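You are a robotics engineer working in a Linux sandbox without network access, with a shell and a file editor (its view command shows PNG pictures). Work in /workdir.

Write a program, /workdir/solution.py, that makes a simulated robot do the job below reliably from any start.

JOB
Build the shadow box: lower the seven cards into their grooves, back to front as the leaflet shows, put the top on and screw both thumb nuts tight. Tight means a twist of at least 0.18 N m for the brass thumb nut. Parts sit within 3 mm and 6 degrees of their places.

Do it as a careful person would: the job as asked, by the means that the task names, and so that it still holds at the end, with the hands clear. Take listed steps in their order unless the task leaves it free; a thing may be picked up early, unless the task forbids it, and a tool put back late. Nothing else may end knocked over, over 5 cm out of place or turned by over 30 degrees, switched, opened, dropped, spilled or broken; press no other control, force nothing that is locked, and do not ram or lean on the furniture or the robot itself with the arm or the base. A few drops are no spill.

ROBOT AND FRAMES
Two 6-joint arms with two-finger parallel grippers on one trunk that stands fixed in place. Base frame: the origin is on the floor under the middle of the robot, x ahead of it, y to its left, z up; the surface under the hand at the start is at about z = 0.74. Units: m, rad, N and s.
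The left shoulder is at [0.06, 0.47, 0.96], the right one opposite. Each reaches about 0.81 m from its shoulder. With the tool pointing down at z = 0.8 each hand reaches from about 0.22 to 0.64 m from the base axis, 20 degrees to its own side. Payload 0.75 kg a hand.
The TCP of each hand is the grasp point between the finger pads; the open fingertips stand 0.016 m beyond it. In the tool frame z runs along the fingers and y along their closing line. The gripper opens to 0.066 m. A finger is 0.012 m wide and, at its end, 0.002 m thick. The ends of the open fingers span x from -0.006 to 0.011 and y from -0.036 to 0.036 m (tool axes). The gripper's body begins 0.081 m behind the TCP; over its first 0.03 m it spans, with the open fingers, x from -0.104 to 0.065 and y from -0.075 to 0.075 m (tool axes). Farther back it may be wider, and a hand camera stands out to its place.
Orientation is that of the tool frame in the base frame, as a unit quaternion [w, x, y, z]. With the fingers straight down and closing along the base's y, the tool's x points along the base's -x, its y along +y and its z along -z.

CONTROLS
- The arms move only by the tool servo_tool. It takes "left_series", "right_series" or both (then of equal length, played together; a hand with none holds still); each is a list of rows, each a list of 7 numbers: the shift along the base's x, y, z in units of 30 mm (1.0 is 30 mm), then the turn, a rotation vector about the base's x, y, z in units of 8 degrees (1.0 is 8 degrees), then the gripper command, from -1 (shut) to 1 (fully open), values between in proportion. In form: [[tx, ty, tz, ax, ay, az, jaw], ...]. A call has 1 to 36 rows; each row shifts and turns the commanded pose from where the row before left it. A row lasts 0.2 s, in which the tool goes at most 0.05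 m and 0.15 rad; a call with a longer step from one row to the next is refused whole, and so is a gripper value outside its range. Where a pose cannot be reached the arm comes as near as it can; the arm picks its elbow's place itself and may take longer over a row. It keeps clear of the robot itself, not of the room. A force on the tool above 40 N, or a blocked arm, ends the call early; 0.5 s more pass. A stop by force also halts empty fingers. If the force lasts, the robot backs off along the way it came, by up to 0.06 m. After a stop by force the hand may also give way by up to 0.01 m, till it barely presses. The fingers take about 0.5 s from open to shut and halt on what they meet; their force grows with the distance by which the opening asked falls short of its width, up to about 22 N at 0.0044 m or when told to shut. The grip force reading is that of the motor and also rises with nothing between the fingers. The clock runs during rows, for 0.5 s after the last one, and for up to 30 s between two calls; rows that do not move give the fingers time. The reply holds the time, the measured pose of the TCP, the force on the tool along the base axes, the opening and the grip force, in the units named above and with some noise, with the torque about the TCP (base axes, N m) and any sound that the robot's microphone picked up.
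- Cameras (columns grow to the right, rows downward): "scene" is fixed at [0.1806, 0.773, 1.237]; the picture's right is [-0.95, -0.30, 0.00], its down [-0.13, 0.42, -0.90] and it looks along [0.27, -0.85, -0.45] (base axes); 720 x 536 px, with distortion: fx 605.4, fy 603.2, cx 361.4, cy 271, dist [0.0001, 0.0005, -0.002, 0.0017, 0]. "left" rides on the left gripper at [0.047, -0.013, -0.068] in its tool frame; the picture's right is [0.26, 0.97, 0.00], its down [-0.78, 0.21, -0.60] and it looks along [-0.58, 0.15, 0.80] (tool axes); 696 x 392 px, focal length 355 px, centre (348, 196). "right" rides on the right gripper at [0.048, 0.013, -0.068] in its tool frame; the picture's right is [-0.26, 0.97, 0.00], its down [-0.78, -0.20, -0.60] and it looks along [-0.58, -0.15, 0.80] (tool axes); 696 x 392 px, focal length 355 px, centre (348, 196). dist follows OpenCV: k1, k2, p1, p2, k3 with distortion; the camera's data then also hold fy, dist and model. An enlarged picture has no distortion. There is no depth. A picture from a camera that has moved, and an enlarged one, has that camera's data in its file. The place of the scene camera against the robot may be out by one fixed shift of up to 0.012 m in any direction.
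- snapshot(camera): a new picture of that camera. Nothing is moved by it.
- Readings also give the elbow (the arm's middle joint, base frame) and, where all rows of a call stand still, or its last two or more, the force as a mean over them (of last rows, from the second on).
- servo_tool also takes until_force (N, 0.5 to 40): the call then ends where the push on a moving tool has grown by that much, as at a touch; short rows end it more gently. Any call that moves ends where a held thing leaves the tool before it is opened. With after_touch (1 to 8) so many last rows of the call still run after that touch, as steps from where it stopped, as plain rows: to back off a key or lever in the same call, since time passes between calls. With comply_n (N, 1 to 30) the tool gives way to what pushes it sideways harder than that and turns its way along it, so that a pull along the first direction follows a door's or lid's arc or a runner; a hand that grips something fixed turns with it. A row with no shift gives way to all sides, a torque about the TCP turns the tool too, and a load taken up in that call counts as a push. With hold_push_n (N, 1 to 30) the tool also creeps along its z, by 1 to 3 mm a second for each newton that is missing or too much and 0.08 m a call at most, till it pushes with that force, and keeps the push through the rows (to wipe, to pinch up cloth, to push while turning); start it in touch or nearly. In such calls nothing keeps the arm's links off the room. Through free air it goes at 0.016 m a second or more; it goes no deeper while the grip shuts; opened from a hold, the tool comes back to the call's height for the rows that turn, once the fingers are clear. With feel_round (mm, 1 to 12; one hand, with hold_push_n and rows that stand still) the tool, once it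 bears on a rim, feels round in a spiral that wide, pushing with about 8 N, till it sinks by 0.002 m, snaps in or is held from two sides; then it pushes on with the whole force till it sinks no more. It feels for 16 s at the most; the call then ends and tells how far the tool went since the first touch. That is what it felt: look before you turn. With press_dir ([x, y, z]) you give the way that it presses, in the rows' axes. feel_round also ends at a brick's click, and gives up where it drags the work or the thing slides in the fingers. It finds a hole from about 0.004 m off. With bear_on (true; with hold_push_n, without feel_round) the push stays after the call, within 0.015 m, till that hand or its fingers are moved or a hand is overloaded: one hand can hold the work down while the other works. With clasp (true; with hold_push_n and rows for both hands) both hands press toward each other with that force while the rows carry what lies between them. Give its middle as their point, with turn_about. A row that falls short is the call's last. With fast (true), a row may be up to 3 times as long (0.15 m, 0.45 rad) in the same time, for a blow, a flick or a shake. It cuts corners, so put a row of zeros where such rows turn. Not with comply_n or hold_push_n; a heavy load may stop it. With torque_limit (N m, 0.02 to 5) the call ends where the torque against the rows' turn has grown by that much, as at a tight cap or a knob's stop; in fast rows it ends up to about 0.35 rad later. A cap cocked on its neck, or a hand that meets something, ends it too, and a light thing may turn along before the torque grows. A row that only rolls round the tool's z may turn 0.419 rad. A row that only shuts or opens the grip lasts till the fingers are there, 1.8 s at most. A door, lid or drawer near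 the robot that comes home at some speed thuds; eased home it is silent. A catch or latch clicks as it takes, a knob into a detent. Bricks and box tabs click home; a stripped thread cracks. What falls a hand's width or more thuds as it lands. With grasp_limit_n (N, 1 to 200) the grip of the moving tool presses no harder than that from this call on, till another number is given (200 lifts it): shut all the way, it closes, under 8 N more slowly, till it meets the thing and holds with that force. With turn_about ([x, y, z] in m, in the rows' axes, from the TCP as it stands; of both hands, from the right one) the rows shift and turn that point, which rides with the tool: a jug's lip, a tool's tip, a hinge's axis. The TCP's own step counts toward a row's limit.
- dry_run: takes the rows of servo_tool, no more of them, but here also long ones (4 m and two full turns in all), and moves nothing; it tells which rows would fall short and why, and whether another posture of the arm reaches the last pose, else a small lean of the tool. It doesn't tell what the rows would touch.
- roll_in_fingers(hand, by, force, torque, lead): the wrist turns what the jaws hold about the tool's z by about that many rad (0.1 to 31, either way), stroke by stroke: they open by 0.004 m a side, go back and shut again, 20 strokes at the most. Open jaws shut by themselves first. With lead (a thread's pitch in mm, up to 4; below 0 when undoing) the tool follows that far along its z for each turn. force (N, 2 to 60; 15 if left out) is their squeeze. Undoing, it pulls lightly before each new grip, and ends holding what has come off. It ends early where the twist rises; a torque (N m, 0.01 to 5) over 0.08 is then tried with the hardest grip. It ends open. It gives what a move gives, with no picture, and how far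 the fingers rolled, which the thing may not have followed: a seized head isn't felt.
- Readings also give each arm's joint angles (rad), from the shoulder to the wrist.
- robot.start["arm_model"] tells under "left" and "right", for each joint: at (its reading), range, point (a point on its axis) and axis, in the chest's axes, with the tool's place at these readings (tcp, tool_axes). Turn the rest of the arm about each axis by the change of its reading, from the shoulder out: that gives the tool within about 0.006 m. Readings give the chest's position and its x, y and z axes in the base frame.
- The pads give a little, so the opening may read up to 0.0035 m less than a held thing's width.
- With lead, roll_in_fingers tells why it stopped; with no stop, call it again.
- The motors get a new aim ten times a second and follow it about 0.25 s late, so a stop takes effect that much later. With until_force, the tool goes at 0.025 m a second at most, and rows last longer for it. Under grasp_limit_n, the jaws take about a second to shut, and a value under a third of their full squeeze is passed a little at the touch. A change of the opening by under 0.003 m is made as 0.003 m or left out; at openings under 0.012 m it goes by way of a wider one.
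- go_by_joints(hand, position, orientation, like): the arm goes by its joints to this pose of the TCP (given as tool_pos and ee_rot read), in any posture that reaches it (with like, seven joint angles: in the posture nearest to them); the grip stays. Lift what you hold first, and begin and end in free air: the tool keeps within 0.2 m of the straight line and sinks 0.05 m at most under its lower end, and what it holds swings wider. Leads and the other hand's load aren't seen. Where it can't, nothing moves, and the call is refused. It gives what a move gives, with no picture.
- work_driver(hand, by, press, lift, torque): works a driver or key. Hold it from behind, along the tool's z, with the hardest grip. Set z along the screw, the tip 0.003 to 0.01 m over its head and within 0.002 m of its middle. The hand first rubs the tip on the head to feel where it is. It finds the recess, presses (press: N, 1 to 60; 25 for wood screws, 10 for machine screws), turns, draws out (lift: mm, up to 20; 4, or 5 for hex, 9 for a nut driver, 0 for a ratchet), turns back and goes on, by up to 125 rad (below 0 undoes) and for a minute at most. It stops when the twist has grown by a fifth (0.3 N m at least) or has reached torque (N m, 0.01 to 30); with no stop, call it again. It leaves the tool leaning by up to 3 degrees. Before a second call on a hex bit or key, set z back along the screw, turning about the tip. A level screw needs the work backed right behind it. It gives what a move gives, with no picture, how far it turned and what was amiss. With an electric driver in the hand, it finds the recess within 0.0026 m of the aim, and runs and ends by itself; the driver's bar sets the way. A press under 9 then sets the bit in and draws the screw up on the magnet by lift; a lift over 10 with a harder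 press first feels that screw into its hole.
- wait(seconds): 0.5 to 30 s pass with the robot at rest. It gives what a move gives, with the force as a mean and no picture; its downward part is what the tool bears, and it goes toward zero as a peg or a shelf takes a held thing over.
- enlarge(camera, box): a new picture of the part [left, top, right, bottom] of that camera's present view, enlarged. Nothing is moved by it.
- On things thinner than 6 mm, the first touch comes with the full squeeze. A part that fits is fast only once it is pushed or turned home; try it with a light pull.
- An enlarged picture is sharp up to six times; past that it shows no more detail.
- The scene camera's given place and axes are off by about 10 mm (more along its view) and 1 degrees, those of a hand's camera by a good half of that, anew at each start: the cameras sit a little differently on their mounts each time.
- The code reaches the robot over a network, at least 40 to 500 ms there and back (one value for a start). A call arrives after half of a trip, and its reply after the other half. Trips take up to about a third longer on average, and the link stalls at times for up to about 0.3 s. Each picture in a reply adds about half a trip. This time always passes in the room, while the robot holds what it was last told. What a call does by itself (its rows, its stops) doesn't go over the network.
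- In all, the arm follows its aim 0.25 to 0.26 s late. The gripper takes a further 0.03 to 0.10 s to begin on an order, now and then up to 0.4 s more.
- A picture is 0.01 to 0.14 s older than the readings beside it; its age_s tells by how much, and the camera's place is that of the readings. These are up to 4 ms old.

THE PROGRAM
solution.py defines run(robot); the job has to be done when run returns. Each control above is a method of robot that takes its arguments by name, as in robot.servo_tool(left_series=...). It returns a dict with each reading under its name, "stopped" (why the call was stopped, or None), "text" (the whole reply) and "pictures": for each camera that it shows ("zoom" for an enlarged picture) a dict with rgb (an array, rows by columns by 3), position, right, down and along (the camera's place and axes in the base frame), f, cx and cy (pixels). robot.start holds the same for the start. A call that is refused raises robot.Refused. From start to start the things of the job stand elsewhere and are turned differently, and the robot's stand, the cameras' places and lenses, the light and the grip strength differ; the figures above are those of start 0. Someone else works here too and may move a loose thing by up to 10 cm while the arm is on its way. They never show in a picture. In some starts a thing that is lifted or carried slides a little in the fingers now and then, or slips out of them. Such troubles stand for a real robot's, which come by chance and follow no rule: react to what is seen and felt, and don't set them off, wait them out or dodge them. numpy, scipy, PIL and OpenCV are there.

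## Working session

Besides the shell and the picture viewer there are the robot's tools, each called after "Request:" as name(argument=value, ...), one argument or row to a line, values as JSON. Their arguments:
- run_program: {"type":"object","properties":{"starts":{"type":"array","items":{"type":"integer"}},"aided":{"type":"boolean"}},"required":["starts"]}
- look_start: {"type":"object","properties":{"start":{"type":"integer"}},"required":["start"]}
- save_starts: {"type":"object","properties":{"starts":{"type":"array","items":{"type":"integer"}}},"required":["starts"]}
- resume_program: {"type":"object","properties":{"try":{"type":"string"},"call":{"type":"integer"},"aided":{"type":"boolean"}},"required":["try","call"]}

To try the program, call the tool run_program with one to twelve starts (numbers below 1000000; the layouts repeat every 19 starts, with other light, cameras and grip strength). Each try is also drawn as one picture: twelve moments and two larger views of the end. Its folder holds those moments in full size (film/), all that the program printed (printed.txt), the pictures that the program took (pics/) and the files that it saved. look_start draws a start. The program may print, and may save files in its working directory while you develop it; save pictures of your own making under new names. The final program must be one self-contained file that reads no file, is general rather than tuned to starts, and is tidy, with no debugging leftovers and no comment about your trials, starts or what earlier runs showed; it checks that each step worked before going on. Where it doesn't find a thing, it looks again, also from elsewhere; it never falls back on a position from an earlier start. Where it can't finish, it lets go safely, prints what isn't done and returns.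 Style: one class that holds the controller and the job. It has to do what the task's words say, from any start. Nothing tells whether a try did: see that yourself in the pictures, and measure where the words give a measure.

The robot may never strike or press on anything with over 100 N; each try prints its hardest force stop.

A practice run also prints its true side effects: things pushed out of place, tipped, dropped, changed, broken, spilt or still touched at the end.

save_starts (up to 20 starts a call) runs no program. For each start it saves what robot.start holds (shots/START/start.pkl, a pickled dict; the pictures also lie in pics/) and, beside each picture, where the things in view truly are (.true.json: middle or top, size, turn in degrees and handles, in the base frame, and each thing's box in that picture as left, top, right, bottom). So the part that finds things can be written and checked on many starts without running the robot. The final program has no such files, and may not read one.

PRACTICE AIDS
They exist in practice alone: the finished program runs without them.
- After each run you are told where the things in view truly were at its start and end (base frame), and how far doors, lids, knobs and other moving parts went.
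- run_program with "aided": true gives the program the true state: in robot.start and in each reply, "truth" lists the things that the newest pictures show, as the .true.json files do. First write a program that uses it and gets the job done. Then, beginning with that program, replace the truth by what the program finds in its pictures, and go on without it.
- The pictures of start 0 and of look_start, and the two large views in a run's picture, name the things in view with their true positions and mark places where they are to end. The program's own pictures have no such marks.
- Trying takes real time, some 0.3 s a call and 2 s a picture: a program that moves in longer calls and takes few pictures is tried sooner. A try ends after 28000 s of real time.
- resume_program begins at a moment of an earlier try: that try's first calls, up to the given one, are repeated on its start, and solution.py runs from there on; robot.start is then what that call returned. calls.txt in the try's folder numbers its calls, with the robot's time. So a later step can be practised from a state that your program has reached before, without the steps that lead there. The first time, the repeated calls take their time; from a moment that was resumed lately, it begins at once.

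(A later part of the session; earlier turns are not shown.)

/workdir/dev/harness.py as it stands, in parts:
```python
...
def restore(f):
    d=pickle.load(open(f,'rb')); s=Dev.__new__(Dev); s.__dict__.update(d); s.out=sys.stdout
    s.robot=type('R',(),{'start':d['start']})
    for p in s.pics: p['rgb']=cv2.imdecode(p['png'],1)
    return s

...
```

Request:
run_program(
  starts=[140,141,142,143,144,145,146,147,148,149,150,151],
)

```text
start 140: the program ran to its end; ended at 527 s after 340 calls; force stops 0; side effects: none; picture: runs/040_start140/film.png
truly, at the start (base frame, m): black tree card middle [0.41, -0.18, 0.787], turned -90.0 degrees; green meadow card middle [0.405, 0.195, 0.787], turned -90.0 degrees; teal pine wood card middle [0.53, -0.18, 0.787], turned -90.0 degrees; blue hill card middle [0.465, 0.195, 0.787], turned -90.0 degrees; purple mountain card middle [0.47, -0.18, 0.787], turned -90.0 degrees; pink cloud card middle [0.345, 0.195, 0.787], turned -90.0 degrees; yellow sun card middle [0.525, 0.195, 0.787], turned -90.0 degrees; oak top with a knob middle [0.379, 0.382, 0.765], turned 44.0 degrees; brass thumb nut middle [0.505, -0.3, 0.751], turned 90.0 degrees; brass thumb nut middle [0.435, -0.3, 0.751], turned 90.0 degrees; grooved oak frame middle [0.449, 0.01, 0.802], turned -90.0 degrees; shadow box project tray middle [0.43, 0.01, 0.75], turned -90.0 degrees
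truly, at the end (base frame, m): black tree card middle [0.391, -0.002, 0.797], turned -91.0 degrees; green meadow card middle [0.399, -0.002, 0.797], turned -91.0 degrees; teal pine wood card middle [0.408, -0.003, 0.797], turned -91.0 degrees; oak top with a knob middle [0.418, -0.002, 0.851], turned 89.0 degrees; brass thumb nut middle [0.476, -0.169, 0.767], turned 107.0 degrees; brass thumb nut middle [0.419, 0.065, 0.857], turned 139.0 degrees; grooved oak frame middle [0.417, -0.002, 0.802], turned -91.0 degrees; shadow box project tray middle [0.43, 0.01, 0.75], turned -90.0 degrees
Trouble with putting the left nut on: it has slipped out of the fingers.
Trouble with putting the right nut on: the hand has no room to take it.
Trouble with putting the right nut on: the hand has no room to take it.
Trouble with putting the right nut on: the hand has no room to take it.
Trouble with putting the right nut on: the hand has no room to take it.
Trouble with putting the right nut on: the hand has no room to take it.
Not done: putting the right nut on; tightening the right nut; tightening the left nut; putting the box back.

start 141: the program ran to its end; ended at 875 s after 489 calls; force stops 0; side effects: none; picture: runs/040_start141/film.png
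truly, at the start (base frame, m): black tree card middle [0.46, -0.18, 0.787], turned -90.0 degrees; green meadow card middle [0.455, 0.195, 0.787], turned -90.0 degrees; teal pine wood card middle [0.58, -0.18, 0.787], turned -90.0 degrees; blue hill card middle [0.515, 0.195, 0.787], turned -90.0 degrees; purple mountain card middle [0.52, -0.18, 0.787], turned -90.0 degrees; pink cloud card middle [0.395, 0.195, 0.787], turned -90.0 degrees; yellow sun card middle [0.575, 0.195, 0.787], turned -90.0 degrees; oak top with a knob middle [0.588, 0.368, 0.767], turned 174.0 degrees; brass thumb nut middle [0.571, -0.312, 0.751], turned -27.0 degrees; brass thumb nut middle [0.485, -0.3, 0.751], turned 90.0 degrees; grooved oak frame middle [0.5, 0.01, 0.802], turned -90.0 degrees; shadow box project tray middle [0.48, 0.01, 0.75], turned -90.0 degrees
truly, at the end (base frame, m): black tree card middle [0.473, 0.01, 0.797], turned -90.0 degrees; green meadow card middle [0.481, 0.01, 0.797], turned -90.0 degrees; teal pine wood card middle [0.491, 0.01, 0.797], turned -90.0 degrees; oak top with a knob middle [0.5, 0.009, 0.851], turned 91.0 degrees; brass thumb nut middle [0.5, 0.077, 0.852], turned -15.0 degrees; brass thumb nut middle [0.5, -0.057, 0.852], turned 11.0 degrees; grooved oak frame middle [0.499, 0.01, 0.802], turned -90.0 degrees; shadow box project tray middle [0.48, 0.01, 0.75], turned -90.0 degrees
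Trouble with putting the left nut on: it has slipped out of the fingers.
The right nut is down and bore 0.30 N m.
The left nut is down and bore 0.31 N m.
The shadow box is built.

start 142: the program ran to its end; ended at 767 s after 482 calls; force stops 0; side effects: none; picture: runs/040_start142/film.png
truly, at the start (base frame, m): black tree card middle [0.46, -0.18, 0.787], turned -90.0 degrees; green meadow card middle [0.455, 0.195, 0.787], turned -90.0 degrees; teal pine wood card middle [0.58, -0.18, 0.787], turned -90.0 degrees; blue hill card middle [0.515, 0.195, 0.787], turned -90.0 degrees; purple mountain card middle [0.52, -0.18, 0.787], turned -90.0 degrees; pink cloud card middle [0.395, 0.195, 0.787], turned -90.0 degrees; yellow sun card middle [0.575, 0.195, 0.787], turned -90.0 degrees; oak top with a knob middle [0.406, 0.357, 0.764], turned -112.0 degrees; brass thumb nut middle [0.555, -0.3, 0.751], turned 90.0 degrees; brass thumb nut middle [0.473, -0.295, 0.751], turned -164.0 degrees; grooved oak frame middle [0.499, 0.01, 0.802], turned -90.0 degrees; shadow box project tray middle [0.48, 0.01, 0.75], turned -90.0 degrees
truly, at the end (base frame, m): black tree card middle [0.473, 0.009, 0.797], turned -91.0 degrees; green meadow card middle [0.482, 0.008, 0.797], turned -91.0 degrees; teal pine wood card middle [0.491, 0.009, 0.797], turned -91.0 degrees; oak top with a knob middle [0.499, 0.009, 0.851], turned -91.0 degrees; brass thumb nut middle [0.499, -0.058, 0.852], turned 58.0 degrees; brass thumb nut middle [0.501, 0.076, 0.852], turned 177.0 degrees; grooved oak frame middle [0.5, 0.009, 0.802], turned -91.0 degrees; shadow box project tray middle [0.48, 0.01, 0.75], turned -90.0 degrees
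Trouble with putting the right nut on: it has slipped out of the fingers.
The right nut is down and bore 0.30 N m.
The left nut is down and bore 0.31 N m.
The shadow box is built.

start 143: the program ran to its end; ended at 1057 s after 542 calls; force stops 0; side effects: none; picture: runs/040_start143/film.png
truly, at the start (base frame, m): black tree card middle [0.51, -0.18, 0.787], turned -90.0 degrees; green meadow card middle [0.505, 0.195, 0.787], turned -90.0 degrees; teal pine wood card middle [0.63, -0.18, 0.787], turned -90.0 degrees; blue hill card middle [0.565, 0.195, 0.787], turned -90.0 degrees; purple mountain card middle [0.57, -0.18, 0.787], turned -90.0 degrees; pink cloud card middle [0.445, 0.195, 0.787], turned -90.0 degrees; yellow sun card middle [0.625, 0.195, 0.787], turned -90.0 degrees; oak top with a knob middle [0.477, 0.325, 0.763], turned 2.0 degrees; brass thumb nut middle [0.588, -0.32, 0.751], turned 67.0 degrees; brass thumb nut middle [0.535, -0.3, 0.751], turned 90.0 degrees
truly, at the end (base frame, m): black tree card middle [0.522, 0.012, 0.797], turned -90.0 degrees; green meadow card middle [0.531, 0.012, 0.797], turned -90.0 degrees; teal pine wood card middle [0.54, 0.011, 0.797], turned -90.0 degrees; oak top with a knob middle [0.549, 0.011, 0.851], turned -89.0 degrees; brass thumb nut middle [0.549, -0.055, 0.852], turned 26.0 degrees; brass thumb nut middle [0.549, 0.079, 0.852], turned 114.0 degrees; grooved oak frame middle [0.549, 0.012, 0.802], turned -90.0 degrees; shadow box project tray middle [0.53, 0.01, 0.75], turned -90.0 degrees
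Trouble with putting the top on: it is not where it was seen.
Trouble with putting the top on: it has slipped out of the fingers.
The right nut is down and bore 0.31 N m.
The left nut is down and bore 0.30 N m.
The shadow box is built.

start 144: the program ran to its end; ended at 1035 s after 504 calls; force stops 0; side effects: none; picture: runs/040_start144/film.png
truly, at the start (base frame, m): black tree card middle [0.41, -0.28, 0.787], turned -90.0 degrees; green meadow card middle [0.405, 0.095, 0.787], turned -90.0 degrees; teal pine wood card middle [0.53, -0.28, 0.787], turned -90.0 degrees; blue hill card middle [0.465, 0.095, 0.787], turned -90.0 degrees; purple mountain card middle [0.47, -0.28, 0.787], turned -90.0 degrees; pink cloud card middle [0.345, 0.095, 0.787], turned -90.0 degrees; yellow sun card middle [0.525, 0.095, 0.787], turned -90.0 degrees; oak top with a knob middle [0.413, 0.274, 0.766], turned 100.0 degrees; brass thumb nut middle [0.505, -0.4, 0.751], turned 90.0 degrees; brass thumb nut middle [0.435, -0.4, 0.751], turned 90.0 degrees; grooved oak frame middle [0.45, -0.09, 0.802], turned -90.0 degrees; shadow box project tray middle [0.43, -0.09, 0.75], turned -90.0 degrees; shadow box leaflet middle [0.746, 0.015, 0.873], turned -89.0 degrees
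truly, at the end (base frame, m): black tree card middle [0.421, -0.09, 0.797], turned -90.0 degrees; green meadow card middle [0.43, -0.091, 0.797], turned -90.0 degrees; teal pine wood card middle [0.439, -0.091, 0.797], turned -90.0 degrees; blue hill card middle [0.448, -0.091, 0.797], turned -90.0 degrees; oak top with a knob middle [0.447, -0.089, 0.851], turned 90.0 degrees; brass thumb nut middle [0.448, -0.157, 0.852], turned 72.0 degrees; brass thumb nut middle [0.448, -0.023, 0.852], turned -30.0 degrees; grooved oak frame middle [0.448, -0.09, 0.802], turned -90.0 degrees; shadow box project tray middle [0.43, -0.09, 0.75], turned -90.0 degrees
Trouble with putting the top on: it has slipped out of the fingers.
The right nut is down and bore 0.31 N m.
The left nut is down and bore 0.30 N m.
The shadow box is built.

start 145: the program ran to its end; ended at 770 s after 491 calls; force stops 0; side effects: none; picture: runs/040_start145/film.png
truly, at the start (base frame, m): black tree card middle [0.46, -0.18, 0.787], turned -90.0 degrees; green meadow card middle [0.455, 0.195, 0.787], turned -90.0 degrees; teal pine wood card middle [0.58, -0.18, 0.787], turned -90.0 degrees; blue hill card middle [0.515, 0.195, 0.787], turned -90.0 degrees; purple mountain card middle [0.52, -0.18, 0.787], turned -90.0 degrees; pink cloud card middle [0.395, 0.195, 0.787], turned -90.0 degrees; yellow sun card middle [0.575, 0.195, 0.787], turned -90.0 degrees; oak top with a knob middle [0.406, 0.353, 0.766], turned -6.0 degrees; brass thumb nut middle [0.555, -0.3, 0.751], turned 90.0 degrees; brass thumb nut middle [0.485, -0.3, 0.751], turned 90.0 degrees; grooved oak frame middle [0.5, 0.01, 0.802], turned -90.0 degrees; shadow box project tray middle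 [0.48, 0.01, 0.75], turned -90.0 degrees
truly, at the end (base frame, m): black tree card middle [0.476, 0.008, 0.797], turned -90.0 degrees; green meadow card middle [0.485, 0.008, 0.797], turned -90.0 degrees; teal pine wood card middle [0.494, 0.008, 0.797], turned -90.0 degrees; blue hill card middle [0.503, 0.008, 0.797], turned -90.0 degrees; oak top with a knob middle [0.503, 0.007, 0.851], turned -90.0 degrees; brass thumb nut middle [0.503, 0.075, 0.852], turned 76.0 degrees; brass thumb nut middle [0.503, -0.059, 0.852], turned 73.0 degrees; grooved oak frame middle [0.503, 0.008, 0.802], turned -90.0 degrees; shadow box project tray middle [0.48, 0.01, 0.75], turned -90.0 degrees
Trouble with putting the left nut on: it has slipped out of the fingers.
The right nut is down and bore 0.30 N m.
The left nut is down and bore 0.30 N m.
The shadow box is built.

start 146: the program ran to its end; ended at 776 s after 483 calls; force stops 0; side effects: none; picture: runs/040_start146/film.png
truly, at the start (base frame, m): black tree card middle [0.41, -0.18, 0.787], turned -90.0 degrees; green meadow card middle [0.405, 0.195, 0.787], turned -90.0 degrees; teal pine wood card middle [0.53, -0.18, 0.787], turned -90.0 degrees; blue hill card middle [0.465, 0.195, 0.787], turned -90.0 degrees; purple mountain card middle [0.47, -0.18, 0.787], turned -90.0 degrees; pink cloud card middle [0.345, 0.195, 0.787], turned -90.0 degrees; yellow sun card middle [0.525, 0.195, 0.787], turned -90.0 degrees; oak top with a knob middle [0.465, 0.363, 0.766], turned -63.0 degrees; brass thumb nut middle [0.498, -0.28, 0.751], turned 155.0 degrees; brass thumb nut middle [0.439, -0.284, 0.751], turned -98.0 degrees; grooved oak frame middle [0.449, 0.01, 0.802],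 turned -90.0 degrees; shadow box project tray middle [0.43, 0.01, 0.75], turned -90.0 degrees; shadow box leaflet middle [0.72, 0.031, 0.873], turned -96.0 degrees
truly, at the end (base frame, m): black tree card middle [0.411, 0.008, 0.797], turned -91.0 degrees; green meadow card middle [0.42, 0.008, 0.797], turned -91.0 degrees; teal pine wood card middle [0.428, 0.007, 0.797], turned -91.0 degrees; oak top with a knob middle [0.437, 0.008, 0.851], turned -91.0 degrees; brass thumb nut middle [0.439, 0.074, 0.852], turned 112.0 degrees; brass thumb nut middle [0.436, -0.06, 0.852], turned -178.0 degrees; grooved oak frame middle [0.437, 0.007, 0.802], turned -91.0 degrees; shadow box project tray middle [0.43, 0.01, 0.75], turned -90.0 degrees
The right nut is down and bore 0.30 N m.
The left nut is down and bore 0.33 N m.
The shadow box is built.

start 147: the program ran to its end; ended at 846 s after 526 calls; force stops 0; side effects: none; picture: runs/040_start147/film.png
truly, at the start (base frame, m): black tree card middle [0.51, -0.23, 0.787], turned -90.0 degrees; green meadow card middle [0.505, 0.145, 0.787], turned -90.0 degrees; teal pine wood card middle [0.63, -0.23, 0.787], turned -90.0 degrees; blue hill card middle [0.565, 0.145, 0.787], turned -90.0 degrees; purple mountain card middle [0.57, -0.23, 0.787], turned -90.0 degrees; pink cloud card middle [0.445, 0.145, 0.787], turned -90.0 degrees; yellow sun card middle [0.625, 0.145, 0.787], turned -90.0 degrees; oak top with a knob middle [0.432, 0.289, 0.766], turned -12.0 degrees; brass thumb nut middle [0.585, -0.356, 0.751], turned 146.0 degrees; brass thumb nut middle [0.535, -0.35, 0.751], turned 90.0 degrees; grooved oak frame middle [0.55, -0.04, 0.802], turned -90.0 degrees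; shadow box project tray middle [0.53, -0.04, 0.75], turned -90.0 degrees
truly, at the end (base frame, m): black tree card middle [0.523, -0.038, 0.797], turned -90.0 degrees; green meadow card middle [0.531, -0.038, 0.797], turned -90.0 degrees; teal pine wood card middle [0.541, -0.039, 0.797], turned -90.0 degrees; blue hill card middle [0.55, -0.038, 0.797], turned -90.0 degrees; oak top with a knob middle [0.55, -0.038, 0.851], turned -89.0 degrees; brass thumb nut middle [0.549, 0.029, 0.852], turned 123.0 degrees; brass thumb nut middle [0.55, -0.105, 0.852], turned 63.0 degrees; grooved oak frame middle [0.549, -0.038, 0.802], turned -90.0 degrees; shadow box project tray middle [0.53, -0.04, 0.75], turned -90.0 degrees
Trouble with putting the left nut on: the nut is not at the fingers.
The right nut is down and bore 0.31 N m.
The left nut is down and bore 0.32 N m.
The shadow box is built.

start 148: the program ran to its end; ended at 955 s after 491 calls; force stops 0; side effects: none; picture: runs/040_start148/film.png
truly, at the start (base frame, m): black tree card middle [0.51, -0.23, 0.787], turned -90.0 degrees; green meadow card middle [0.505, 0.145, 0.787], turned -90.0 degrees; teal pine wood card middle [0.63, -0.23, 0.787], turned -90.0 degrees; blue hill card middle [0.565, 0.145, 0.787], turned -90.0 degrees; purple mountain card middle [0.57, -0.23, 0.787], turned -90.0 degrees; pink cloud card middle [0.445, 0.145, 0.787], turned -90.0 degrees; yellow sun card middle [0.625, 0.145, 0.787], turned -90.0 degrees; oak top with a knob middle [0.494, 0.358, 0.767], turned 73.0 degrees; brass thumb nut middle [0.605, -0.35, 0.751], turned 90.0 degrees; brass thumb nut middle [0.535, -0.35, 0.751], turned 90.0 degrees; grooved oak frame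 middle [0.55, -0.04, 0.802], turned -90.0 degrees; shadow box project tray middle [0.53, -0.04, 0.75], turned -90.0 degrees
truly, at the end (base frame, m): black tree card middle [0.525, -0.038, 0.797], turned -90.0 degrees; green meadow card middle [0.534, -0.038, 0.797], turned -90.0 degrees; teal pine wood card middle [0.543, -0.038, 0.797], turned -89.0 degrees; oak top with a knob middle [0.552, -0.037, 0.851], turned 91.0 degrees; brass thumb nut middle [0.553, -0.105, 0.852], turned 38.0 degrees; brass thumb nut middle [0.551, 0.029, 0.852], turned 116.0 degrees; grooved oak frame middle [0.552, -0.038, 0.802], turned -90.0 degrees; shadow box project tray middle [0.53, -0.04, 0.75], turned -90.0 degrees
Trouble with putting the yellow card in: something is in the hand's way.
The right nut is down and bore 0.31 N m.
The left nut is down and bore 0.29 N m.
The shadow box is built.

start 149: the program ran to its end; ended at 842 s after 555 calls; force stops 0; side effects: none; picture: runs/040_start149/film.png
truly, at the start (base frame, m): black tree card middle [0.51, -0.18, 0.787], turned -90.0 degrees; green meadow card middle [0.505, 0.195, 0.787], turned -90.0 degrees; teal pine wood card middle [0.63, -0.18, 0.787], turned -90.0 degrees; blue hill card middle [0.565, 0.195, 0.787], turned -90.0 degrees; purple mountain card middle [0.57, -0.18, 0.787], turned -90.0 degrees; pink cloud card middle [0.445, 0.195, 0.787], turned -90.0 degrees; yellow sun card middle [0.625, 0.195, 0.787], turned -90.0 degrees; oak top with a knob middle [0.513, 0.4, 0.767], turned -153.0 degrees; brass thumb nut middle [0.613, -0.295, 0.751], turned 72.0 degrees; brass thumb nut middle [0.535, -0.3, 0.751], turned 90.0 degrees; grooved oak frame middle [0.55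, 0.01, 0.802], turned -90.0 degrees; shadow box project tray middle [0.53, 0.01, 0.75], turned -90.0 degrees
truly, at the end (base frame, m): black tree card middle [0.524, 0.009, 0.797], turned -90.0 degrees; green meadow card middle [0.534, 0.009, 0.797], turned -91.0 degrees; teal pine wood card middle [0.543, 0.009, 0.797], turned -91.0 degrees; oak top with a knob middle [0.552, 0.008, 0.851], turned 90.0 degrees; brass thumb nut middle [0.552, 0.076, 0.852], turned 54.0 degrees; brass thumb nut middle [0.551, -0.058, 0.852], turned 71.0 degrees; grooved oak frame middle [0.551, 0.009, 0.802], turned -90.0 degrees; shadow box project tray middle [0.53, 0.01, 0.75], turned -90.0 degrees
The right nut is down and bore 0.34 N m.
The left nut is down and bore 0.31 N m.
The shadow box is built.

start 150: the program ran to its end; ended at 755 s after 452 calls; force stops 0; side effects: none; picture: runs/040_start150/film.png
truly, at the start (base frame, m): black tree card middle [0.41, -0.28, 0.787], turned -90.0 degrees; green meadow card middle [0.405, 0.095, 0.787], turned -90.0 degrees; teal pine wood card middle [0.53, -0.28, 0.787], turned -90.0 degrees; blue hill card middle [0.465, 0.095, 0.787], turned -90.0 degrees; purple mountain card middle [0.47, -0.28, 0.787], turned -90.0 degrees; pink cloud card middle [0.345, 0.095, 0.787], turned -90.0 degrees; yellow sun card middle [0.525, 0.095, 0.787], turned -90.0 degrees; oak top with a knob middle [0.435, 0.288, 0.767], turned -173.0 degrees; brass thumb nut middle [0.493, -0.414, 0.751], turned -142.0 degrees; brass thumb nut middle [0.428, -0.412, 0.751], turned 4.0 degrees; grooved oak frame middle [0.449, -0.09, 0.802], turned -90.0 degrees; shadow box project tray middle [0.43, -0.09, 0.75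], turned -90.0 degrees; shadow box leaflet middle [0.749, -0.027, 0.873], turned -85.0 degrees
truly, at the end (base frame, m): black tree card middle [0.423, -0.088, 0.797], turned -90.0 degrees; green meadow card middle [0.433, -0.088, 0.797], turned -90.0 degrees; teal pine wood card middle [0.442, -0.088, 0.797], turned -90.0 degrees; oak top with a knob middle [0.45, -0.089, 0.851], turned 90.0 degrees; brass thumb nut middle [0.45, -0.155, 0.852], turned -156.0 degrees; brass thumb nut middle [0.451, -0.021, 0.852], turned -50.0 degrees; grooved oak frame middle [0.45, -0.088, 0.802], turned -90.0 degrees; shadow box project tray middle [0.43, -0.09, 0.75], turned -90.0 degrees
Trouble with putting the top on: it has slipped out of the fingers.
The right nut is down and bore 0.35 N m.
The left nut is down and bore 0.32 N m.
The shadow box is built.

start 151: the program ran to its end; ended at 716 s after 434 calls; force stops 0; side effects: none; picture: runs/040_start151/film.png
truly, at the start (base frame, m): black tree card middle [0.36, -0.18, 0.787], turned -90.0 degrees; green meadow card middle [0.355, 0.195, 0.787], turned -90.0 degrees; teal pine wood card middle [0.48, -0.18, 0.787], turned -90.0 degrees; blue hill card middle [0.415, 0.195, 0.787], turned -90.0 degrees; purple mountain card middle [0.42, -0.18, 0.787], turned -90.0 degrees; pink cloud card middle [0.295, 0.195, 0.787], turned -90.0 degrees; yellow sun card middle [0.475, 0.195, 0.787], turned -90.0 degrees; oak top with a knob middle [0.465, 0.379, 0.767], turned 130.0 degrees; brass thumb nut middle [0.455, -0.3, 0.751], turned 90.0 degrees; brass thumb nut middle [0.385, -0.3, 0.751], turned 90.0 degrees; grooved oak frame middle [0.399, 0.01, 0.802], turned -90.0 degrees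; shadow box project tray middle [0.38, 0.01, 0.75], turned -90.0 degrees; shadow box leaflet middle [0.674, 0.031, 0.873], turned -92.0 degrees
truly, at the end (base frame, m): black tree card middle [0.371, 0.013, 0.797], turned -89.0 degrees; green meadow card middle [0.38, 0.013, 0.797], turned -89.0 degrees; teal pine wood card middle [0.389, 0.012, 0.797], turned -89.0 degrees; blue hill card middle [0.398, 0.013, 0.797], turned -89.0 degrees; oak top with a knob middle [0.397, 0.013, 0.851], turned 91.0 degrees; brass thumb nut middle [0.397, 0.08, 0.852], turned 101.0 degrees; brass thumb nut middle [0.4, -0.054, 0.852], turned 40.0 degrees; grooved oak frame middle [0.398, 0.013, 0.802], turned -89.0 degrees; shadow box project tray middle [0.38, 0.01, 0.75], turned -90.0 degrees
The right nut is down and bore 0.32 N m.
The left nut is down and bore 0.28 N m.
The shadow box is built.
```

```bash
cd /workdir && python3 dev/rep.py 040 | grep -E '==|!!|nut on|top on' | cut -c1-200; grep -h "nut on [0-9]" runs/040_start*/log.txt | cut -c1-90
```

```text
== 040_start140 340 526.5 DU
185 the top on                   n= 27 Fz   2 q 0.81 0.81 0.84 0.72  mv 2 0 0
212 the left nut on              n= 16 Fz   1 find 0.86 q 0.78 tries 0 
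      !! 228 370.2 TROUBLE putting the left nut on it has slipped out of the fingers
228 the left nut on              n= 39 Fz   2 find 0 0.75 0.87 q 0.78 tries 0 [  1.28  -0.29 105.42] 0.405
267 the right nut on             n=  4 Fz  -0 find 0.40 0.62 q - tries 0 
      !! 271 428.6 TROUBLE putting the right nut on the hand has no room to take it
271 the right nut on             n= 15 Fz   3 find 0 0.55 q - tries 0 
      !! 286 449.3 TROUBLE putting the right nut on the hand has no room to take it
286 the right nut on             n= 16 Fz   9 find 0 0.57 q - tries 0 
      !! 302 472.0 TROUBLE putting the right nut on the hand has no room to take it
302 the right nut on             n= 15 Fz   2 find 0 0.56 q - tries 0 
      !! 317 492.6 TROUBLE putting the right nut on the hand has no room to take it
317 the right nut on             n= 15 Fz   3 find 0 0.57 q - tries 0 
      !! 332 513.6 TROUBLE putting the right nut on the hand has no room to take it
== 040_start141 489 875.0 DU
180 the top on                   n= 23 Fz   3 q 0.76 0.88 0.9 0.78  mv 1 1 1
203 the left nut on              n= 14 Fz  -0 find 0.84 q 0.80 tries 0 
      !! 217 395.1 TROUBLE putting the left nut on it has slipped out of the fingers
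217 the left nut on              n= 32 Fz   3 find 0 0.82 0.82 q 0.8 tries 0 [ -0.68  -1.47 105.35] 0.231
249 the right nut on             n= 26 Fz   2 find 0 0 0.87 0.85 q 0.84 tries 0 [  1.01  -0.54 105.69] 0.696
== 040_start142 482 767.0 DU
192 the top on                   n= 26 Fz   2 q 0.82 0.80 0.85 0.83  mv 0 1 6
218 the left nut on              n= 27 Fz   2 find 0.84 q 0.77 tries 0 [ -0.74  -0.19 105.86] 0.136
245 the right nut on             n= 17 Fz   3 find 0.71 0.84 q 0.88 tries 0 
      !! 262 413.0 TROUBLE putting the right nut on it has slipped out of the fingers
262 the right nut on             n= 38 Fz   5 find 0 0.64 0.65 q 0.75 tries 0 [ -0.49  -0.35 105.74] 0.316
== 040_start143 542 1056.5 D
200 the top on                   n=  5 Fz   1 q 0.22  mv 
      !! 205 412.8 TROUBLE putting the top on it is not where it was seen
205 the top on                   n= 25 Fz   7 q 0.83  mv 
      !! 230 467.9 TROUBLE putting the top on it has slipped out of the fingers
230 the top on                   n= 34 Fz   2 q 0.79 0.92 0.92 0.9  mv 2 1 0
264 the left nut on              n= 21 Fz   2 find 0.94 q 0.84 tries 0 [ -0.85  -0.22 105.8 ] 0.332
285 the right nut on             n= 29 Fz   6 find 0.88 0.87 q 0.80 tries 1 [  0.52  -0.44 105.96] 0.451
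== 040_start144 504 1034.7 D
184 the top on                   n= 16 Fz   4 q 0.78  mv 
      !! 200 420.2 TROUBLE putting the top on it has slipped out of the fingers
200 the top on                   n= 37 Fz   4 q 0.79 0.86 0.83 0.86  mv 2 1 0
237 the left nut on              n= 21 Fz   4 find 0.84 q 0.79 tries 0 [ -0.93   0.7  107.07] 0.302
258 the right nut on             n= 25 Fz   5 find 0.79 0.85 q 0.84 tries 0 [ -0.08  -0.55 106.46] 0.111
== 040_start145 491 770.2 DU
184 the top on                   n= 30 Fz   4 q 0.86 0.85 0.91 0.91  mv 2 1 1
214 the left nut on              n= 16 Fz   2 find 0.82 q 0.82 tries 0 
      !! 230 366.4 TROUBLE putting the left nut on it has slipped out of the fingers
230 the left nut on              n= 47 Fz   7 find 0.82 q 0.75 tries 1 [ -1.05   0.01 105.14] 0.098
277 the right nut on             n= 25 Fz   6 find 0 0 0.83 q 0.78 tries 0 [ -0.3    0.01 106.3 ] 0.259
== 040_start146 483 776.2 DU
180 the top on                   n= 21 Fz   1 q 0.81 0.89 0.91 0.85  mv 2 0 1
201 the left nut on              n= 30 Fz   5 find 0.86 q 0.80 tries 1 [ -0.42  -1.1  105.12] 0.179
231 the right nut on             n= 21 Fz   3 find 0.82 0.88 q 0.80 tries 0 [ -0.33  -1.54 105.15] 0.445
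== 040_start147 526 845.6 DU
192 the top on                   n= 22 Fz   3 q 0.75 0.91 0.87 0.90  mv 0 0 1
214 the left nut on              n=  5 Fz  -0 find 0.86 q 0.21 tries 0 
      !! 219 369.6 TROUBLE putting the left nut on the nut is not at the fingers
219 the left nut on              n= 43 Fz   1 find 0 0.82 0.85 q 0.81 tries 0 [ -1.05  -0.81 106.24] 0.379
262 the right nut on             n= 24 Fz   6 find 0.37 0.85 q 0.76 tries 0 [ -0.54  -0.59 105.72] 0.127
== 040_start148 491 954.5 DU
      !!  44  90.5 TROUBLE putting the yellow card in something is in the hand's way
213 the top on                   n= 21 Fz  -0 q 0.81 0.78 0.91 0.85  mv 2 2 1
234 the left nut on              n= 23 Fz   2 find 0.79 q 0.75 tries 0 [ -1.31  -0.3  108.47] 0.248
257 the right nut on             n= 28 Fz   4 find 0.70 0.76 q 0.83 tries 0 [ -0.99  -0.8  109.13] 0.537
== 040_start149 555 841.6 DU
192 the top on                   n= 28 Fz   1 q 0.73 0.87 0.90 0.85  mv 3 0 1
220 the left nut on              n= 48 Fz   2 find 0.90 q 0.82 tries 1 [ -0.52   0.04 108.43] 1.16
268 the right nut on             n= 29 Fz   2 find 0.76 0.85 q 0.83 tries 0 [  0.09  -0.03 105.7 ] 0.289
== 040_start150 452 754.9 DU
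173 the top on                   n= 10 Fz   2 q 0.80  mv 
      !! 183 310.9    servo_tool STOP stopped in row 5 (left hand): the held thing left the tool; the commanded pose is now the measured one ['stopped in row 5 (left hand): the held thing left the too
      !! 183 310.9 TROUBLE putting the top on it has slipped out of the fingers
183 the top on                   n= 33 Fz   2 q 0.78 0.82 0.82 0.69  mv 2 0 0
216 the left nut on              n= 26 Fz   2 find 0 0.78 q 0.80 tries 0 [  0.05   0.02 105.17] 0.486
242 the right nut on             n= 28 Fz   1 find 0.67 0.73 q 0.76 tries 0 [  0.22  -0.19 106.14] 0.379
== 040_start151 434 716.4 DU
176 the top on                   n= 24 Fz   3 q 0.80 0.78 0.78 0.74  mv 1 0 0
200 the left nut on              n= 27 Fz   2 find 0.68 q 0.76 tries 0 [ -0.37  -0.89 106.09] 0.322
227 the right nut on             n= 21 Fz   3 find 0.49 0.65 q 0.84 tries 0 [ -0.41  -0.89 105.19] 0.308
237 378.4 nut on 0.083 [-0.2   0.14 -0.31  0.1   0.13 -0.  ]
267 422.5 nut on 0.793 [ 0.56 -0.08 -0.11  0.28 -0.07 -0.  ]
280 437.3 nut on 0.102 [-0.04 -0.22  0.43  0.13  0.02 -0.  ]
295 457.8 nut on 0.145 [-0.37 -0.46  0.48  0.24  0.04 -0.  ]
311 480.4 nut on 0.12 [-0.39 -0.35  0.35  0.17 -0.12 -0.  ]
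326 501.3 nut on 0.142 [-0.06 -0.22  0.54  0.13 -0.08 -0.  ]
226 404.4 nut on 0.094 [-0.01  0.37 -0.6  -0.07  0.07 -0.  ]
249 446.2 nut on 0.754 [ 0.71  0.47 -0.19  0.26 -0.47 -0.  ]
275 496.0 nut on 0.829 [ 0.12 -0.28 -0.22  0.61 -0.05 -0.  ]
245 386.7 nut on 0.872 [ 0.17 -0.07 -0.12  0.08  0.06  0.  ]
271 421.0 nut on 0.083 [ 0.41 -0.13  0.56  0.07  0.03  0.  ]
300 462.7 nut on 0.881 [-0.02 -0.34 -0.1   0.33  0.04  0.  ]
285 566.4 nut on 0.894 [ 0.14 -0.2  -0.01 -0.08  0.01  0.  ]
314 614.9 nut on 0.846 [-0.04 -0.43 -0.2   0.35  0.04  0.  ]
258 526.3 nut on 0.871 [ 0.33 -0.21  0.08  0.4  -0.07 -0.  ]
283 571.1 nut on 0.806 [ 0.07 -0.31 -0.32  0.27  0.34  0.  ]
239 374.4 nut on 0.073 [-0.08  0.01 -0.01 -0.03 -0.1  -0.  ]
277 418.6 nut on 0.926 [ 0.05 -0.12 -0.13  0.13 -0.06 -0.  ]
302 454.6 nut on 0.847 [-0.04 -0.26 -0.17  0.22  0.07  0.  ]
231 379.6 nut on 0.854 [ 0.37 -0.28 -0.01  0.05  0.25  0.  ]
252 407.9 nut on 0.839 [-0.17 -0.57 -0.16  0.34  0.05  0.  ]
228 377.9 nut on 0.12 [-0.31  0.1  -0.43 -0.05 -0.02  0.  ]
262 428.5 nut on 0.891 [ 0.16 -0.11  0.22  0.12 -0.15  0.  ]
286 460.4 nut on 0.858 [-0.09 -0.31 -0.1   0.33  0.09  0.  ]
257 498.2 nut on 0.861 [ 0.49 -0.17  0.25  0.25 -0.03 -0.  ]
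285 543.3 nut on 0.848 [-0.27 -0.52  0.06  0.47  0.    0.  ]
268 410.7 nut on 0.882 [ 0.1   0.06 -0.32  0.02 -0.28 -0.  ]
297 447.5 nut on 0.851 [ 0.19 -0.31 -0.17  0.18  0.14 -0.  ]
242 400.9 nut on 0.814 [ 0.13  0.14 -0.36  0.28  0.02 -0.  ]
270 437.3 nut on 0.82 [ 0.06 -0.23 -0.18  0.25 -0.09 -0.  ]
227 379.4 nut on 0.859 [ 0.43 -0.04 -0.21  0.06 -0.   -0.  ]
248 408.5 nut on 0.793 [ 0.08 -0.29 -0.1   0.18  0.22 -0.  ]
```

```bash
cd /workdir && grep -B14 -A4 "TROUBLE" runs/040_start148/log.txt | cut -c1-220; echo; grep -B10 -A14 "TROUBLE" runs/040_start147/log.txt | cut -c1-220; echo; grep -B10 -A14 "TROUBLE" runs/040_start143/log.txt | head -30| cut -c1-220; echo; grep -A14 "STEP putting the right nut" runs/040_start140/log.txt | head -40| cut -c1-220
```

```text
 31  63.2   mv right [442. -82. 837.] [  0.   0. -28.] err [-0.4 -1.6  3.1] 0.5deg st 0.486 F [-2.7, -4.1, -2.1] op 0.0192
 33  66.4   mv right [442. -82. 890.] [ -0.   0. -28.] err [-0.5 -0.7  6.8] 0.5deg st 0.494 F [2.6, 4.1, -1.6] op 0.0403
 34  68.5   mv left [353. 127. 955.] [-65. -26.  -7.] err [1.4 0.5 2.3] 0.2deg st 0.409 F [5.8, -4.8, 1.3] op 0.066
 35  68.5 frame 0.791 [ 0.66  1.03 -1.64 -0.07  0.06  0.13]
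 35  68.5 STEP putting the yellow card in
 36  73.7   mv right [ 354. -166.  954.] [65. 26. -7.] err [1.5 1.8 6.9] 2.2deg st 0.386 F [-4.2, -1.4, -3.5] op 0.066
 37  80.5   mv left [621. 160. 895.] [ 90. -46.   0.] err [ -5.8  -0.4 -14.2] 3.4deg st 0.590 F [0.7, -0.6, -1.3] op 0.066
 38  81.9   mv left [624. 159. 875.] [ 90. -46.   0.] err [0.7 1.2 3. ] 0.6deg st 0.592 F [-16.4, 3.7, -1.4] op 0.066
 39  81.9 yellow 0.89 (array([0.36, 0.47, 0.15]), array([-0.  ,  0.1 ,  0.11]))
 40  84.3   mv left [628. 157. 847.] [ 90. -46.  -0.] err [-0.  -0.5 -2. ] 0.6deg st 0.594 F [-9.6, 2.4, -1.7] op 0.0245
 41  86.1   mv left [628. 157. 827.] [ 90. -46.  -0.] err [-1.4 -0.   1.4] 0.2deg st 0.593 F [-12.5, 4.0, -0.6] op 0.0245
 42  87.6   mv left [628. 157. 827.] [ 90. -46.  -0.] err [ 1.  -1.3  5.5] 0.6deg st 0.593 F [-18.4, 4.8, 0.1] op 0.0245
 43  89.0   mv left [628. 157. 827.] [ 90. -46.  -0.] err [ 1.2 -0.6 -2.1] 0.5deg st 0.593 F [-17.4, 4.3, 0.3] op 0.0245
 44  90.5   mv left [628. 157. 827.] [ 90. -46.  -0.] err [ -1.5   1.9 -12.5] 0.9deg st 0.593 F [22.1, -6.1, -4.1] op 0.0245
 44  90.5 TROUBLE putting the yellow card in something is in the hand's way
 44  90.5 STEP putting the yellow card in
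 47  96.0   mv left [625. 160. 863.] [ 91. -45.   0.] err [1.5 0.7 2.3] 0.5deg st 0.591 F [22.5, -6.8, -2.7] op 0.0443
 50 100.0   mv right [ 357. -164. 1012.] [64. 27. -6.] err [-3.2 -0.2 -1.4] 0.5deg st 0.420 F [-2.6, -1.3, -1.4] op 0.066
 51 106.9   mv left [353. 128. 954.] [-65. -26.  -7.] err [ 3.1 -2.3 17.6] 3.5deg st 0.408 F [3.8, -1.6, -0.8] op 0.066

211 354.8   mv left [435.  -9. 868.] [-16.  -5. -19.] err [-0.4 -0.1  6.9] 0.4deg st 0.564 F [-7.6, 10.5, -2.6] op 0.0203
213 358.3   mv left [434.  -9. 925.] [-16.  -6. -19.] err [ 1.5 -1.3  5.3] 0.6deg st 0.575 F [5.4, -9.0, 3.0] op 0.0403
214 358.3 frame 0.742 [ 0.14  0.7  -0.73 -0.   -0.18  0.16]
214 358.3 top on 0.856 [-0.25 -0.67  0.94 -0.49 -0.67  1.17]
214 358.3 STEP putting the left nut on
215 362.1   mv right [ 424. -348.  971.] [5. 7. 6.] err [-1.3  0.4 -3. ] 1.0deg st 0.448 F [-6.9, -0.6, -5.3] op 0.0659
216 362.1 find nut 0.861 [ 537.13 -348.06  744.39   -0.      0.      0.  ]
217 365.6   mv left [342. 139. 954.] [-65. -26.  -7.] err [ 1.8 -0.5 10.6] 1.7deg st 0.395 F [2.4, -2.1, -0.3] op 0.0659
218 369.6   mv right [ 511. -341.  805.] [-15.  -8. -29.] err [-3.4 -0.8  0.4] 0.6deg st 0.387 F [1.5, 0.4, -0.4] op 0.0659
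219 369.6 nut 0.211
219 369.6 TROUBLE putting the left nut on the nut is not at the fingers
219 369.6 STEP putting the left nut on
222 373.2   mv left [ 343.  138. 1015.] [-65. -27.  -6.] err [ 0.5  0.8 -1.1] 0.3deg st 0.426 F [0.8, -0.8, 0.6] op 0.0659
225 376.5   mv right [ 508. -342.  855.] [-15.  -8. -29.] err [-0.4 -0.2 -2.7] 0.5deg st 0.389 F [0.0, -0.5, -0.6] op 0.0659
226 377.9   mv left [342. 139. 954.] [-65. -26.  -7.] err [-1.2  0.2 -0.9] 0.3deg st 0.395 F [2.8, -3.1, 0.8] op 0.0659
227 377.9 frame 0.768 [-0.82 -1.06 -0.13 -0.34  0.51 -0.08]
228 377.9 frame 0.777 [ 0.02 -0.02 -0.02  0.    0.    0.  ]
228 377.9 nut on 0.12 [-0.31  0.1  -0.43 -0.05 -0.02  0.  ]
229 382.7   mv left [ 306.   18. 1071.] [-5. -7.  6.] err [ 1.6 -2.8 -1.5] 1.9deg st 0.591 F [-2.4, 3.7, -3.5] op 0.0659
230 382.7 find nut 0 None
231 386.4   mv right [ 423. -348.  971.] [5. 7. 6.] err [ 1.9 -0.1  1.3] 0.6deg st 0.447 F [-6.0, -1.2, -5.2] op 0.0659
232 386.4 find nut 0.82 [ 587.14 -354.04  744.4    -0.      0.01    0.  ]
233 388.2   mv right [ 473. -354.  971.] [5. 7. 6.] err [ 0.3  0.5 -1.5] 0.3deg st 0.490 F [-8.5, -1.5, -4.9] op 0.0659
234 388.2 find nut 0.853 [ 587.87 -353.83  744.39   -0.      0.      0.  ]
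235 392.1   mv left [342. 138. 954.] [-65. -26.  -7.] err [-2.4  2.3  4.2] 1.8deg st 0.395 F [-0.1, 0.6, -1.5] op 0.0659

197 392.7   mv right [403. -12. 858.] [-91.  24.  -0.] err [-1.2 -1.   0.9] 0.3deg st 0.516 F [-6.0, -6.8, -2.2] op 0.0013
199 396.0   mv right [402. -13. 909.] [-91.  24.   0.] err [ 0.5 -0.4 -2. ] 0.4deg st 0.526 F [4.2, 4.0, -0.5] op 0.0141
200 396.0 frame 0.807 [-0.85 -1.74  0.03 -0.    0.02  0.27]
200 396.0 seat black [0.98 0.79 0.21 0.04 0.03 0.  ]
200 396.0 STEP putting the top on
201 400.6   mv left [355. 323. 980.] [-5. -7.  6.] err [-0.9 -0.4  1.6] 0.9deg st 0.403 F [-2.7, 1.2, -2.7] op 0.0657
202 400.6 find top 0.89 [469.97 325.1  752.05  -3.04  -2.93  92.01]
203 407.8   mv right [ 336. -151.  954.] [65. 26. -7.] err [1.  2.2 9.3] 3.4deg st 0.383 F [5.1, 3.6, 1.4] op 0.0659
204 412.8   mv left [467. 323. 829.] [ 63.  18. -13.] err [-1.7  0.7 -2.4] 1.6deg st 0.422 F [5.5, -4.1, -0.6] op 0.0657
205 412.8 top 0.223 [ 8.6   7.45  9.17  0.    0.5  -0.16]
205 412.8 TROUBLE putting the top on it is not where it was seen
205 412.8 STEP putting the top on
208 417.9   mv left [465. 324. 876.] [ 63.  19. -12.] err [-0.   0.1 -3.4] 0.2deg st 0.432 F [-0.2, -0.3, -2.1] op 0.0657
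211 422.1   mv right [ 337. -149. 1014.] [65. 24. -5.] err [ 2.1  0.5 -1. ] 0.3deg st 0.426 F [-0.3, -1.0, -2.2] op 0.0659
212 429.1   mv left [335. 144. 955.] [-65. -26.  -7.] err [2.2 0.3 4.4] 2.2deg st 0.387 F [-1.7, 0.0, -1.9] op 0.0657
213 429.1 frame 0.796 [-0.08 -0.05 -0.23  0.    0.    0.01]
214 429.1 frame 0.768 [-0.08  0.18  0.22  0.09 -0.03  0.05]
214 429.1 top on 0.388 [ 2.04 -4.06  2.26 -0.43 -3.98  6.19]
215 434.6   mv right [ 307.  -17. 1071.] [5. 7. 6.] err [ 1.5  2.6 -5.4] 2.0deg st 0.592 F [7.1, 11.6, 6.8] op 0.0659
216 434.6 find top 0.169 [387.21  18.37 857.43   2.35   0.55   3.71]
217 439.3   mv left [356. 323. 979.] [-5. -7.  6.] err [0.2 0.6 2.2] 0.5deg st 0.403 F [-4.0, 1.9, -2.5] op 0.0657
218 439.3 find top 0.888 [457.11 298.7  750.47   0.23  -2.96  91.58]
219 444.1   mv right [ 336. -151.  954.] [65. 26. -7.] err [-3.1 -2.4  8.5] 2.1deg st 0.383 F [3.5, 3.0, 1.5] op 0.0659
220 449.1   mv left [455. 296. 827.] [ 62.  20. -11.] err [-3.7 -0.9 -4.2] 1.7deg st 0.435 F [2.1, -2.8, 0.0] op 0.0657
221 449.1 top 0.833 [-1.3  -0.51 -0.62 -0.48 -0.51  0.17]
222 451.4   mv left [456. 295. 797.] [ 62.  20. -11.] err [-1.   0.5 -0.7] 0.2deg st 0.433 F [-2.0, 0.7, -0.2] op 0.0416
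223 453.2   mv left [456. 295. 777.] [ 62.  20. -11.] err [-0.   1.3 -0.8] 0.4deg st 0.432 F [-2.2, 0.1, -0.7] op 0.0416
224 454.6 grip 0.02 33.1
225 456.5   mv left [456. 296. 801.] [ 62.  21. -11.] err [ 1.3 -0.4 -3. ] 0.1deg st 0.434 F [6.8, -6.1, -3.2] op 0.0204
226 458.6   mv left [457. 295. 913.] [ 62.  21. -11.] err [ 1.5 -1.5  0.6] 0.3deg st 0.455 F [-0.3, 0.1, -2.6] op 0.0204

267 422.5 STEP putting the right nut on
268 426.4   mv right [ 327. -300.  970.] [5. 7. 6.] err [ 2.8  1.4 16.7] 1.6deg st 0.383 F [2.7, 1.3, -0.5] op 0.0659
269 426.4 find nut 0.409 [ 491.57 -161.98  743.27   -0.     -0.      0.41]
270 428.6   mv right [ 378. -162.  970.] [5. 7. 6.] err [-3.  -2.3 -7.2] 0.8deg st 0.487 F [-5.6, -4.5, -4.1] op 0.0659
271 428.6 find nut 0.62 [ 489.13 -169.63  743.44   -0.     -0.      0.  ]
271 428.6 TROUBLE putting the right nut on the hand has no room to take it
271 428.6 STEP putting the right nut on
274 432.8   mv left [ 329.  145. 1008.] [-65. -26.  -6.] err [ 0.1  0.1 -0.5] 0.4deg st 0.412 F [0.7, -1.8, 0.6] op 0.0654
277 435.9   mv right [ 375. -164. 1015.] [5. 7. 6.] err [ 2.8  1.3 -0.1] 0.2deg st 0.507 F [7.0, 5.8, 3.4] op 0.0659
278 437.3   mv left [330. 143. 954.] [-65. -26.  -8.] err [ 1.8  1.2 -2.6] 0.6deg st 0.384 F [4.3, -1.7, -1.2] op 0.0654
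279 437.3 frame 0.693 [-0.2   0.23  0.13 -0.15  0.05  0.08]
280 437.3 frame 0.671 [ 0.17 -0.02  0.22 -0.04 -0.03 -0.05]
280 437.3 nut on 0.102 [-0.04 -0.22  0.43  0.13  0.02 -0.  ]
281 439.9   mv right [ 300. -283. 1000.] [0. 0. 0.] err [-0.6  0.6  6.3] 0.5deg st 0.387 F [4.8, 1.6, 1.8] op 0.0659
282 443.2   mv left [ 301.   14. 1070.] [-5. -7.  6.] err [ 0.  -3.7 -3.2] 1.8deg st 0.591 F [-6.4, 12.2, -9.3] op 0.0654
283 443.2 find nut 0 None
284 445.4   mv right [ 376. -170.  970.] [5. 7. 6.] err [-1.3 -3.  -6. ] 0.9deg st 0.481 F [-4.6, -3.7, -4.2] op 0.0659
285 445.4 find nut 0.55 [ 488.98 -168.52  743.4    -0.     -0.     -0.  ]
286 449.3   mv left [330. 143. 955.] [-65. -26.  -8.] err [-1.6  2.1  6.1] 1.6deg st 0.384 F [2.3, -1.8, 2.1] op 0.0654
286 449.3 TROUBLE putting the right nut on the hand has no room to take it
286 449.3 STEP putting the right nut on
289 453.2   mv left [ 329.  145. 1011.] [-65. -27.  -6.] err [ 0.5  0.3 -0.6] 0.3deg st 0.411 F [-0.5, 0.0, 0.9] op 0.0654
292 456.4   mv right [ 375. -172. 1017.] [4. 7. 6.] err [ 0.2  0.9 -0.6] 0.0deg st 0.503 F [4.8, 2.4, 2.0] op 0.0659
293 457.8   mv left [330. 143. 955.] [-65. -26.  -8.] err [-0.3  0.8 -0.5] 0.4deg st 0.384 F [1.7, -2.6, 0.6] op 0.0654
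294 457.8 frame 0.693 [-0.1   0.48  0.2   0.01  0.02  0.04]
295 457.8 frame 0.681 [-0.32 -0.35 -0.02 -0.02 -0.   -0.07]
295 457.8 nut on 0.145 [-0.37 -0.46  0.48  0.24  0.04 -0.  ]
296 460.3   mv right [ 300. -283. 1000.] [0. 0. 0.] err [-0.1  0.9  5.6] 0.7deg st 0.387 F [4.6, 3.9, 3.5] op 0.0659
297 463.9   mv left [ 301.   14. 1071.] [-5. -7.  6.] err [  2.4  -5.4 -13.7] 2.7deg st 0.590 F [10.8, -20.3, 8.8] op 0.0654
298 463.9 find nut 0 None
299 465.9   mv left [ 300.  111. 1000.] [0. 0. 0.] err [-1.3  4.5 14.2] 1.3deg st 0.494 F [3.5, -5.3, 4.0] op 0.0654
300 467.9   mv right [ 375. -169.  970.] [5. 7. 6.] err [-0.5 -2.2 -6. ] 0.7deg st 0.482 F [-3.5, -3.4, -3.2] op 0.0659
301 467.9 find nut 0.575 [ 489.47 -168.82  743.41   -0.     -0.     -0.  ]
302 472.0   mv left [330. 143. 955.] [-65. -26.  -8.] err [-1.5 -0.2 -1.1] 1.2deg st 0.384 F [3.7, -3.2, 1.9] op 0.0654
302 472.0 TROUBLE putting the right nut on the hand has no room to take it
302 472.0 STEP putting the right nut on
305 475.9   mv left [ 328.  143. 1003.] [-65. -26.  -6.] err [ 1.1 -0.4 -0.4] 0.3deg st 0.410 F [1.6, -1.6, 0.7] op 0.0654
308 479.0   mv right [ 375. -170. 1016.] [5. 7. 6.] err [ 0.8  1.5 -2.3] 0.3deg st 0.504 F [1.5, 1.3, -0.4] op 0.0659
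309 480.4   mv left [330. 143. 955.] [-65. -26.  -8.] err [1.3 1.2 1.6] 0.2deg st 0.384 F [6.7, -4.3, 2.0] op 0.0654
310 480.4 frame 0.681 [ 0.44 -0.21  0.26 -0.   -0.04  0.03]
```

```bash
cd /workdir && cat /tmp/n1.py | head -30; cat dev/tools.py; cat > /tmp/h1.py <<'EOF'
import sys; sys.path.insert(0,'/workdir/dev')
from harness import *
s=restore('/workdir/runs/040_start140/log.pkl')
ims=[]
for p in s.pics:
    if p['call'] in (269,271,285):
        ims.append(p['rgb'])
print(len(ims))
im=ims[1]; h,w=im.shape[:2]
crop=cv2.resize(im[h//2-70:h//2+70,w//2-124:w//2+124],(696,392),interpolation=cv2.INTER_CUBIC)
cv2.imwrite('/workdir/pics/a.png',np.vstack([im,crop])[...,::-1])
EOF
python3 /tmp/h1.py
```

```text
import sys,re,glob; sys.path.insert(0,'/workdir/dev')
from tools import *
from multiprocessing import Pool
STUD=model([cone(0,0,(100.7,114.9),(2.3,2.3),sides=12),cone(0,0,(114.9,116.6),(2.3,1),False,12)])
def setp(s,p):
    s.angles=lambda h:p['both'][h][0]
    for h in SIDE: s.state[h+'_opening']=p['both'][h][1]
    s.look=lambda *a,**k:s.develop(dict(p)); s.watch=lambda h:None
def cases(d):
    L=open(d+'/log.txt').read().split('\n'); out=[]; cur=None
    for l in L:
        w=l.split()
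        if len(w)<3: continue
        if w[2]=='STEP':
            cur=dict(side=w[5],calls=[]) if 'nut on' in l else None
        elif cur is not None:
            if w[2]=='grip': cur['grip']=int(w[0])
            if w[2]=='hole': cur['last']=int(w[0])
            if w[2:4]==['nut','on'] and 'last' in cur and float(w[4])>.5: out.append(cur)
    return out
def work(d):
    try: s=restore(d+'/log.pkl')
    except Exception as e: return []
    s.note=lambda *a:None; res=[]
    for c in cases(d):
        ps=[p for p in s.pics if c['grip']<p['call']<=c['last']]
        if 'both' not in ps[0]: continue
        w,h0,hl=ps[0],ps[1],ps[-1]; hand=h0['hand']; stud=np.array([0,SIDE[c['side']]*STUD_Y,0])
        def heldin(p,z):
            setp(s,p); s.frame=p['frame']; pic=s.look(hand)
import sys; sys.path.insert(0,'/workdir/dev')
from harness import *
import glob
from PIL import Image
def draw(pic,items,k=1,step=3):
    im=cv2.resize(pic['rgb'],None,fx=k,fy=k,interpolation=cv2.INTER_CUBIC)
    p={**pic,'clear':np.ones(pic['rgb'].shape[:2],bool),'tone':pic['rgb']}
    for (m,T),col in zip(items,[(0,255,0),(255,0,255),(0,255,255),(255,0,0)]*4):
        if T is None: continue
        _,px,_=edge_points(p,m,T,step/k)
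        for u in (px+0.5)*k-0.5: im[int(round(u[1])),int(round(u[0]))]=col
    return im
def save(ims,cols=2,out='/workdir/pics/a.png',scale=1):
    h=max(i.shape[0] for i in ims); w=max(i.shape[1] for i in ims)
    W=np.zeros((h*((len(ims)+cols-1)//cols),w*min(cols,len(ims)),3),np.uint8)
    for k,i in enumerate(ims):
        if i.ndim==2: i=np.repeat(i[...,None],3,2)
        W[h*(k//cols):h*(k//cols)+i.shape[0],w*(k%cols):w*(k%cols)+i.shape[1]]=i
    if scale!=1: W=cv2.resize(W,None,fx=scale,fy=scale,interpolation=cv2.INTER_AREA)
    Image.fromarray(W).save(out)
def truth(s,name):
    for T in [p['truth'] for p in s.pics[::-1]]+[s.start.get('truth')]:
        f=[t for t in T or [] if name in t['name']]
        if f: return f
    return []
def sil(pic,m,T):
    mask=np.zeros(pic['rgb'].shape[:2],np.uint8)
    for V in m['hulls']:
        C=apply(T,V)
        cv2.fillConvexPoly(mask,cv2.convexHull(np.int32(project(pic,C)*8)),1,shift=3)
    return mask
3
```

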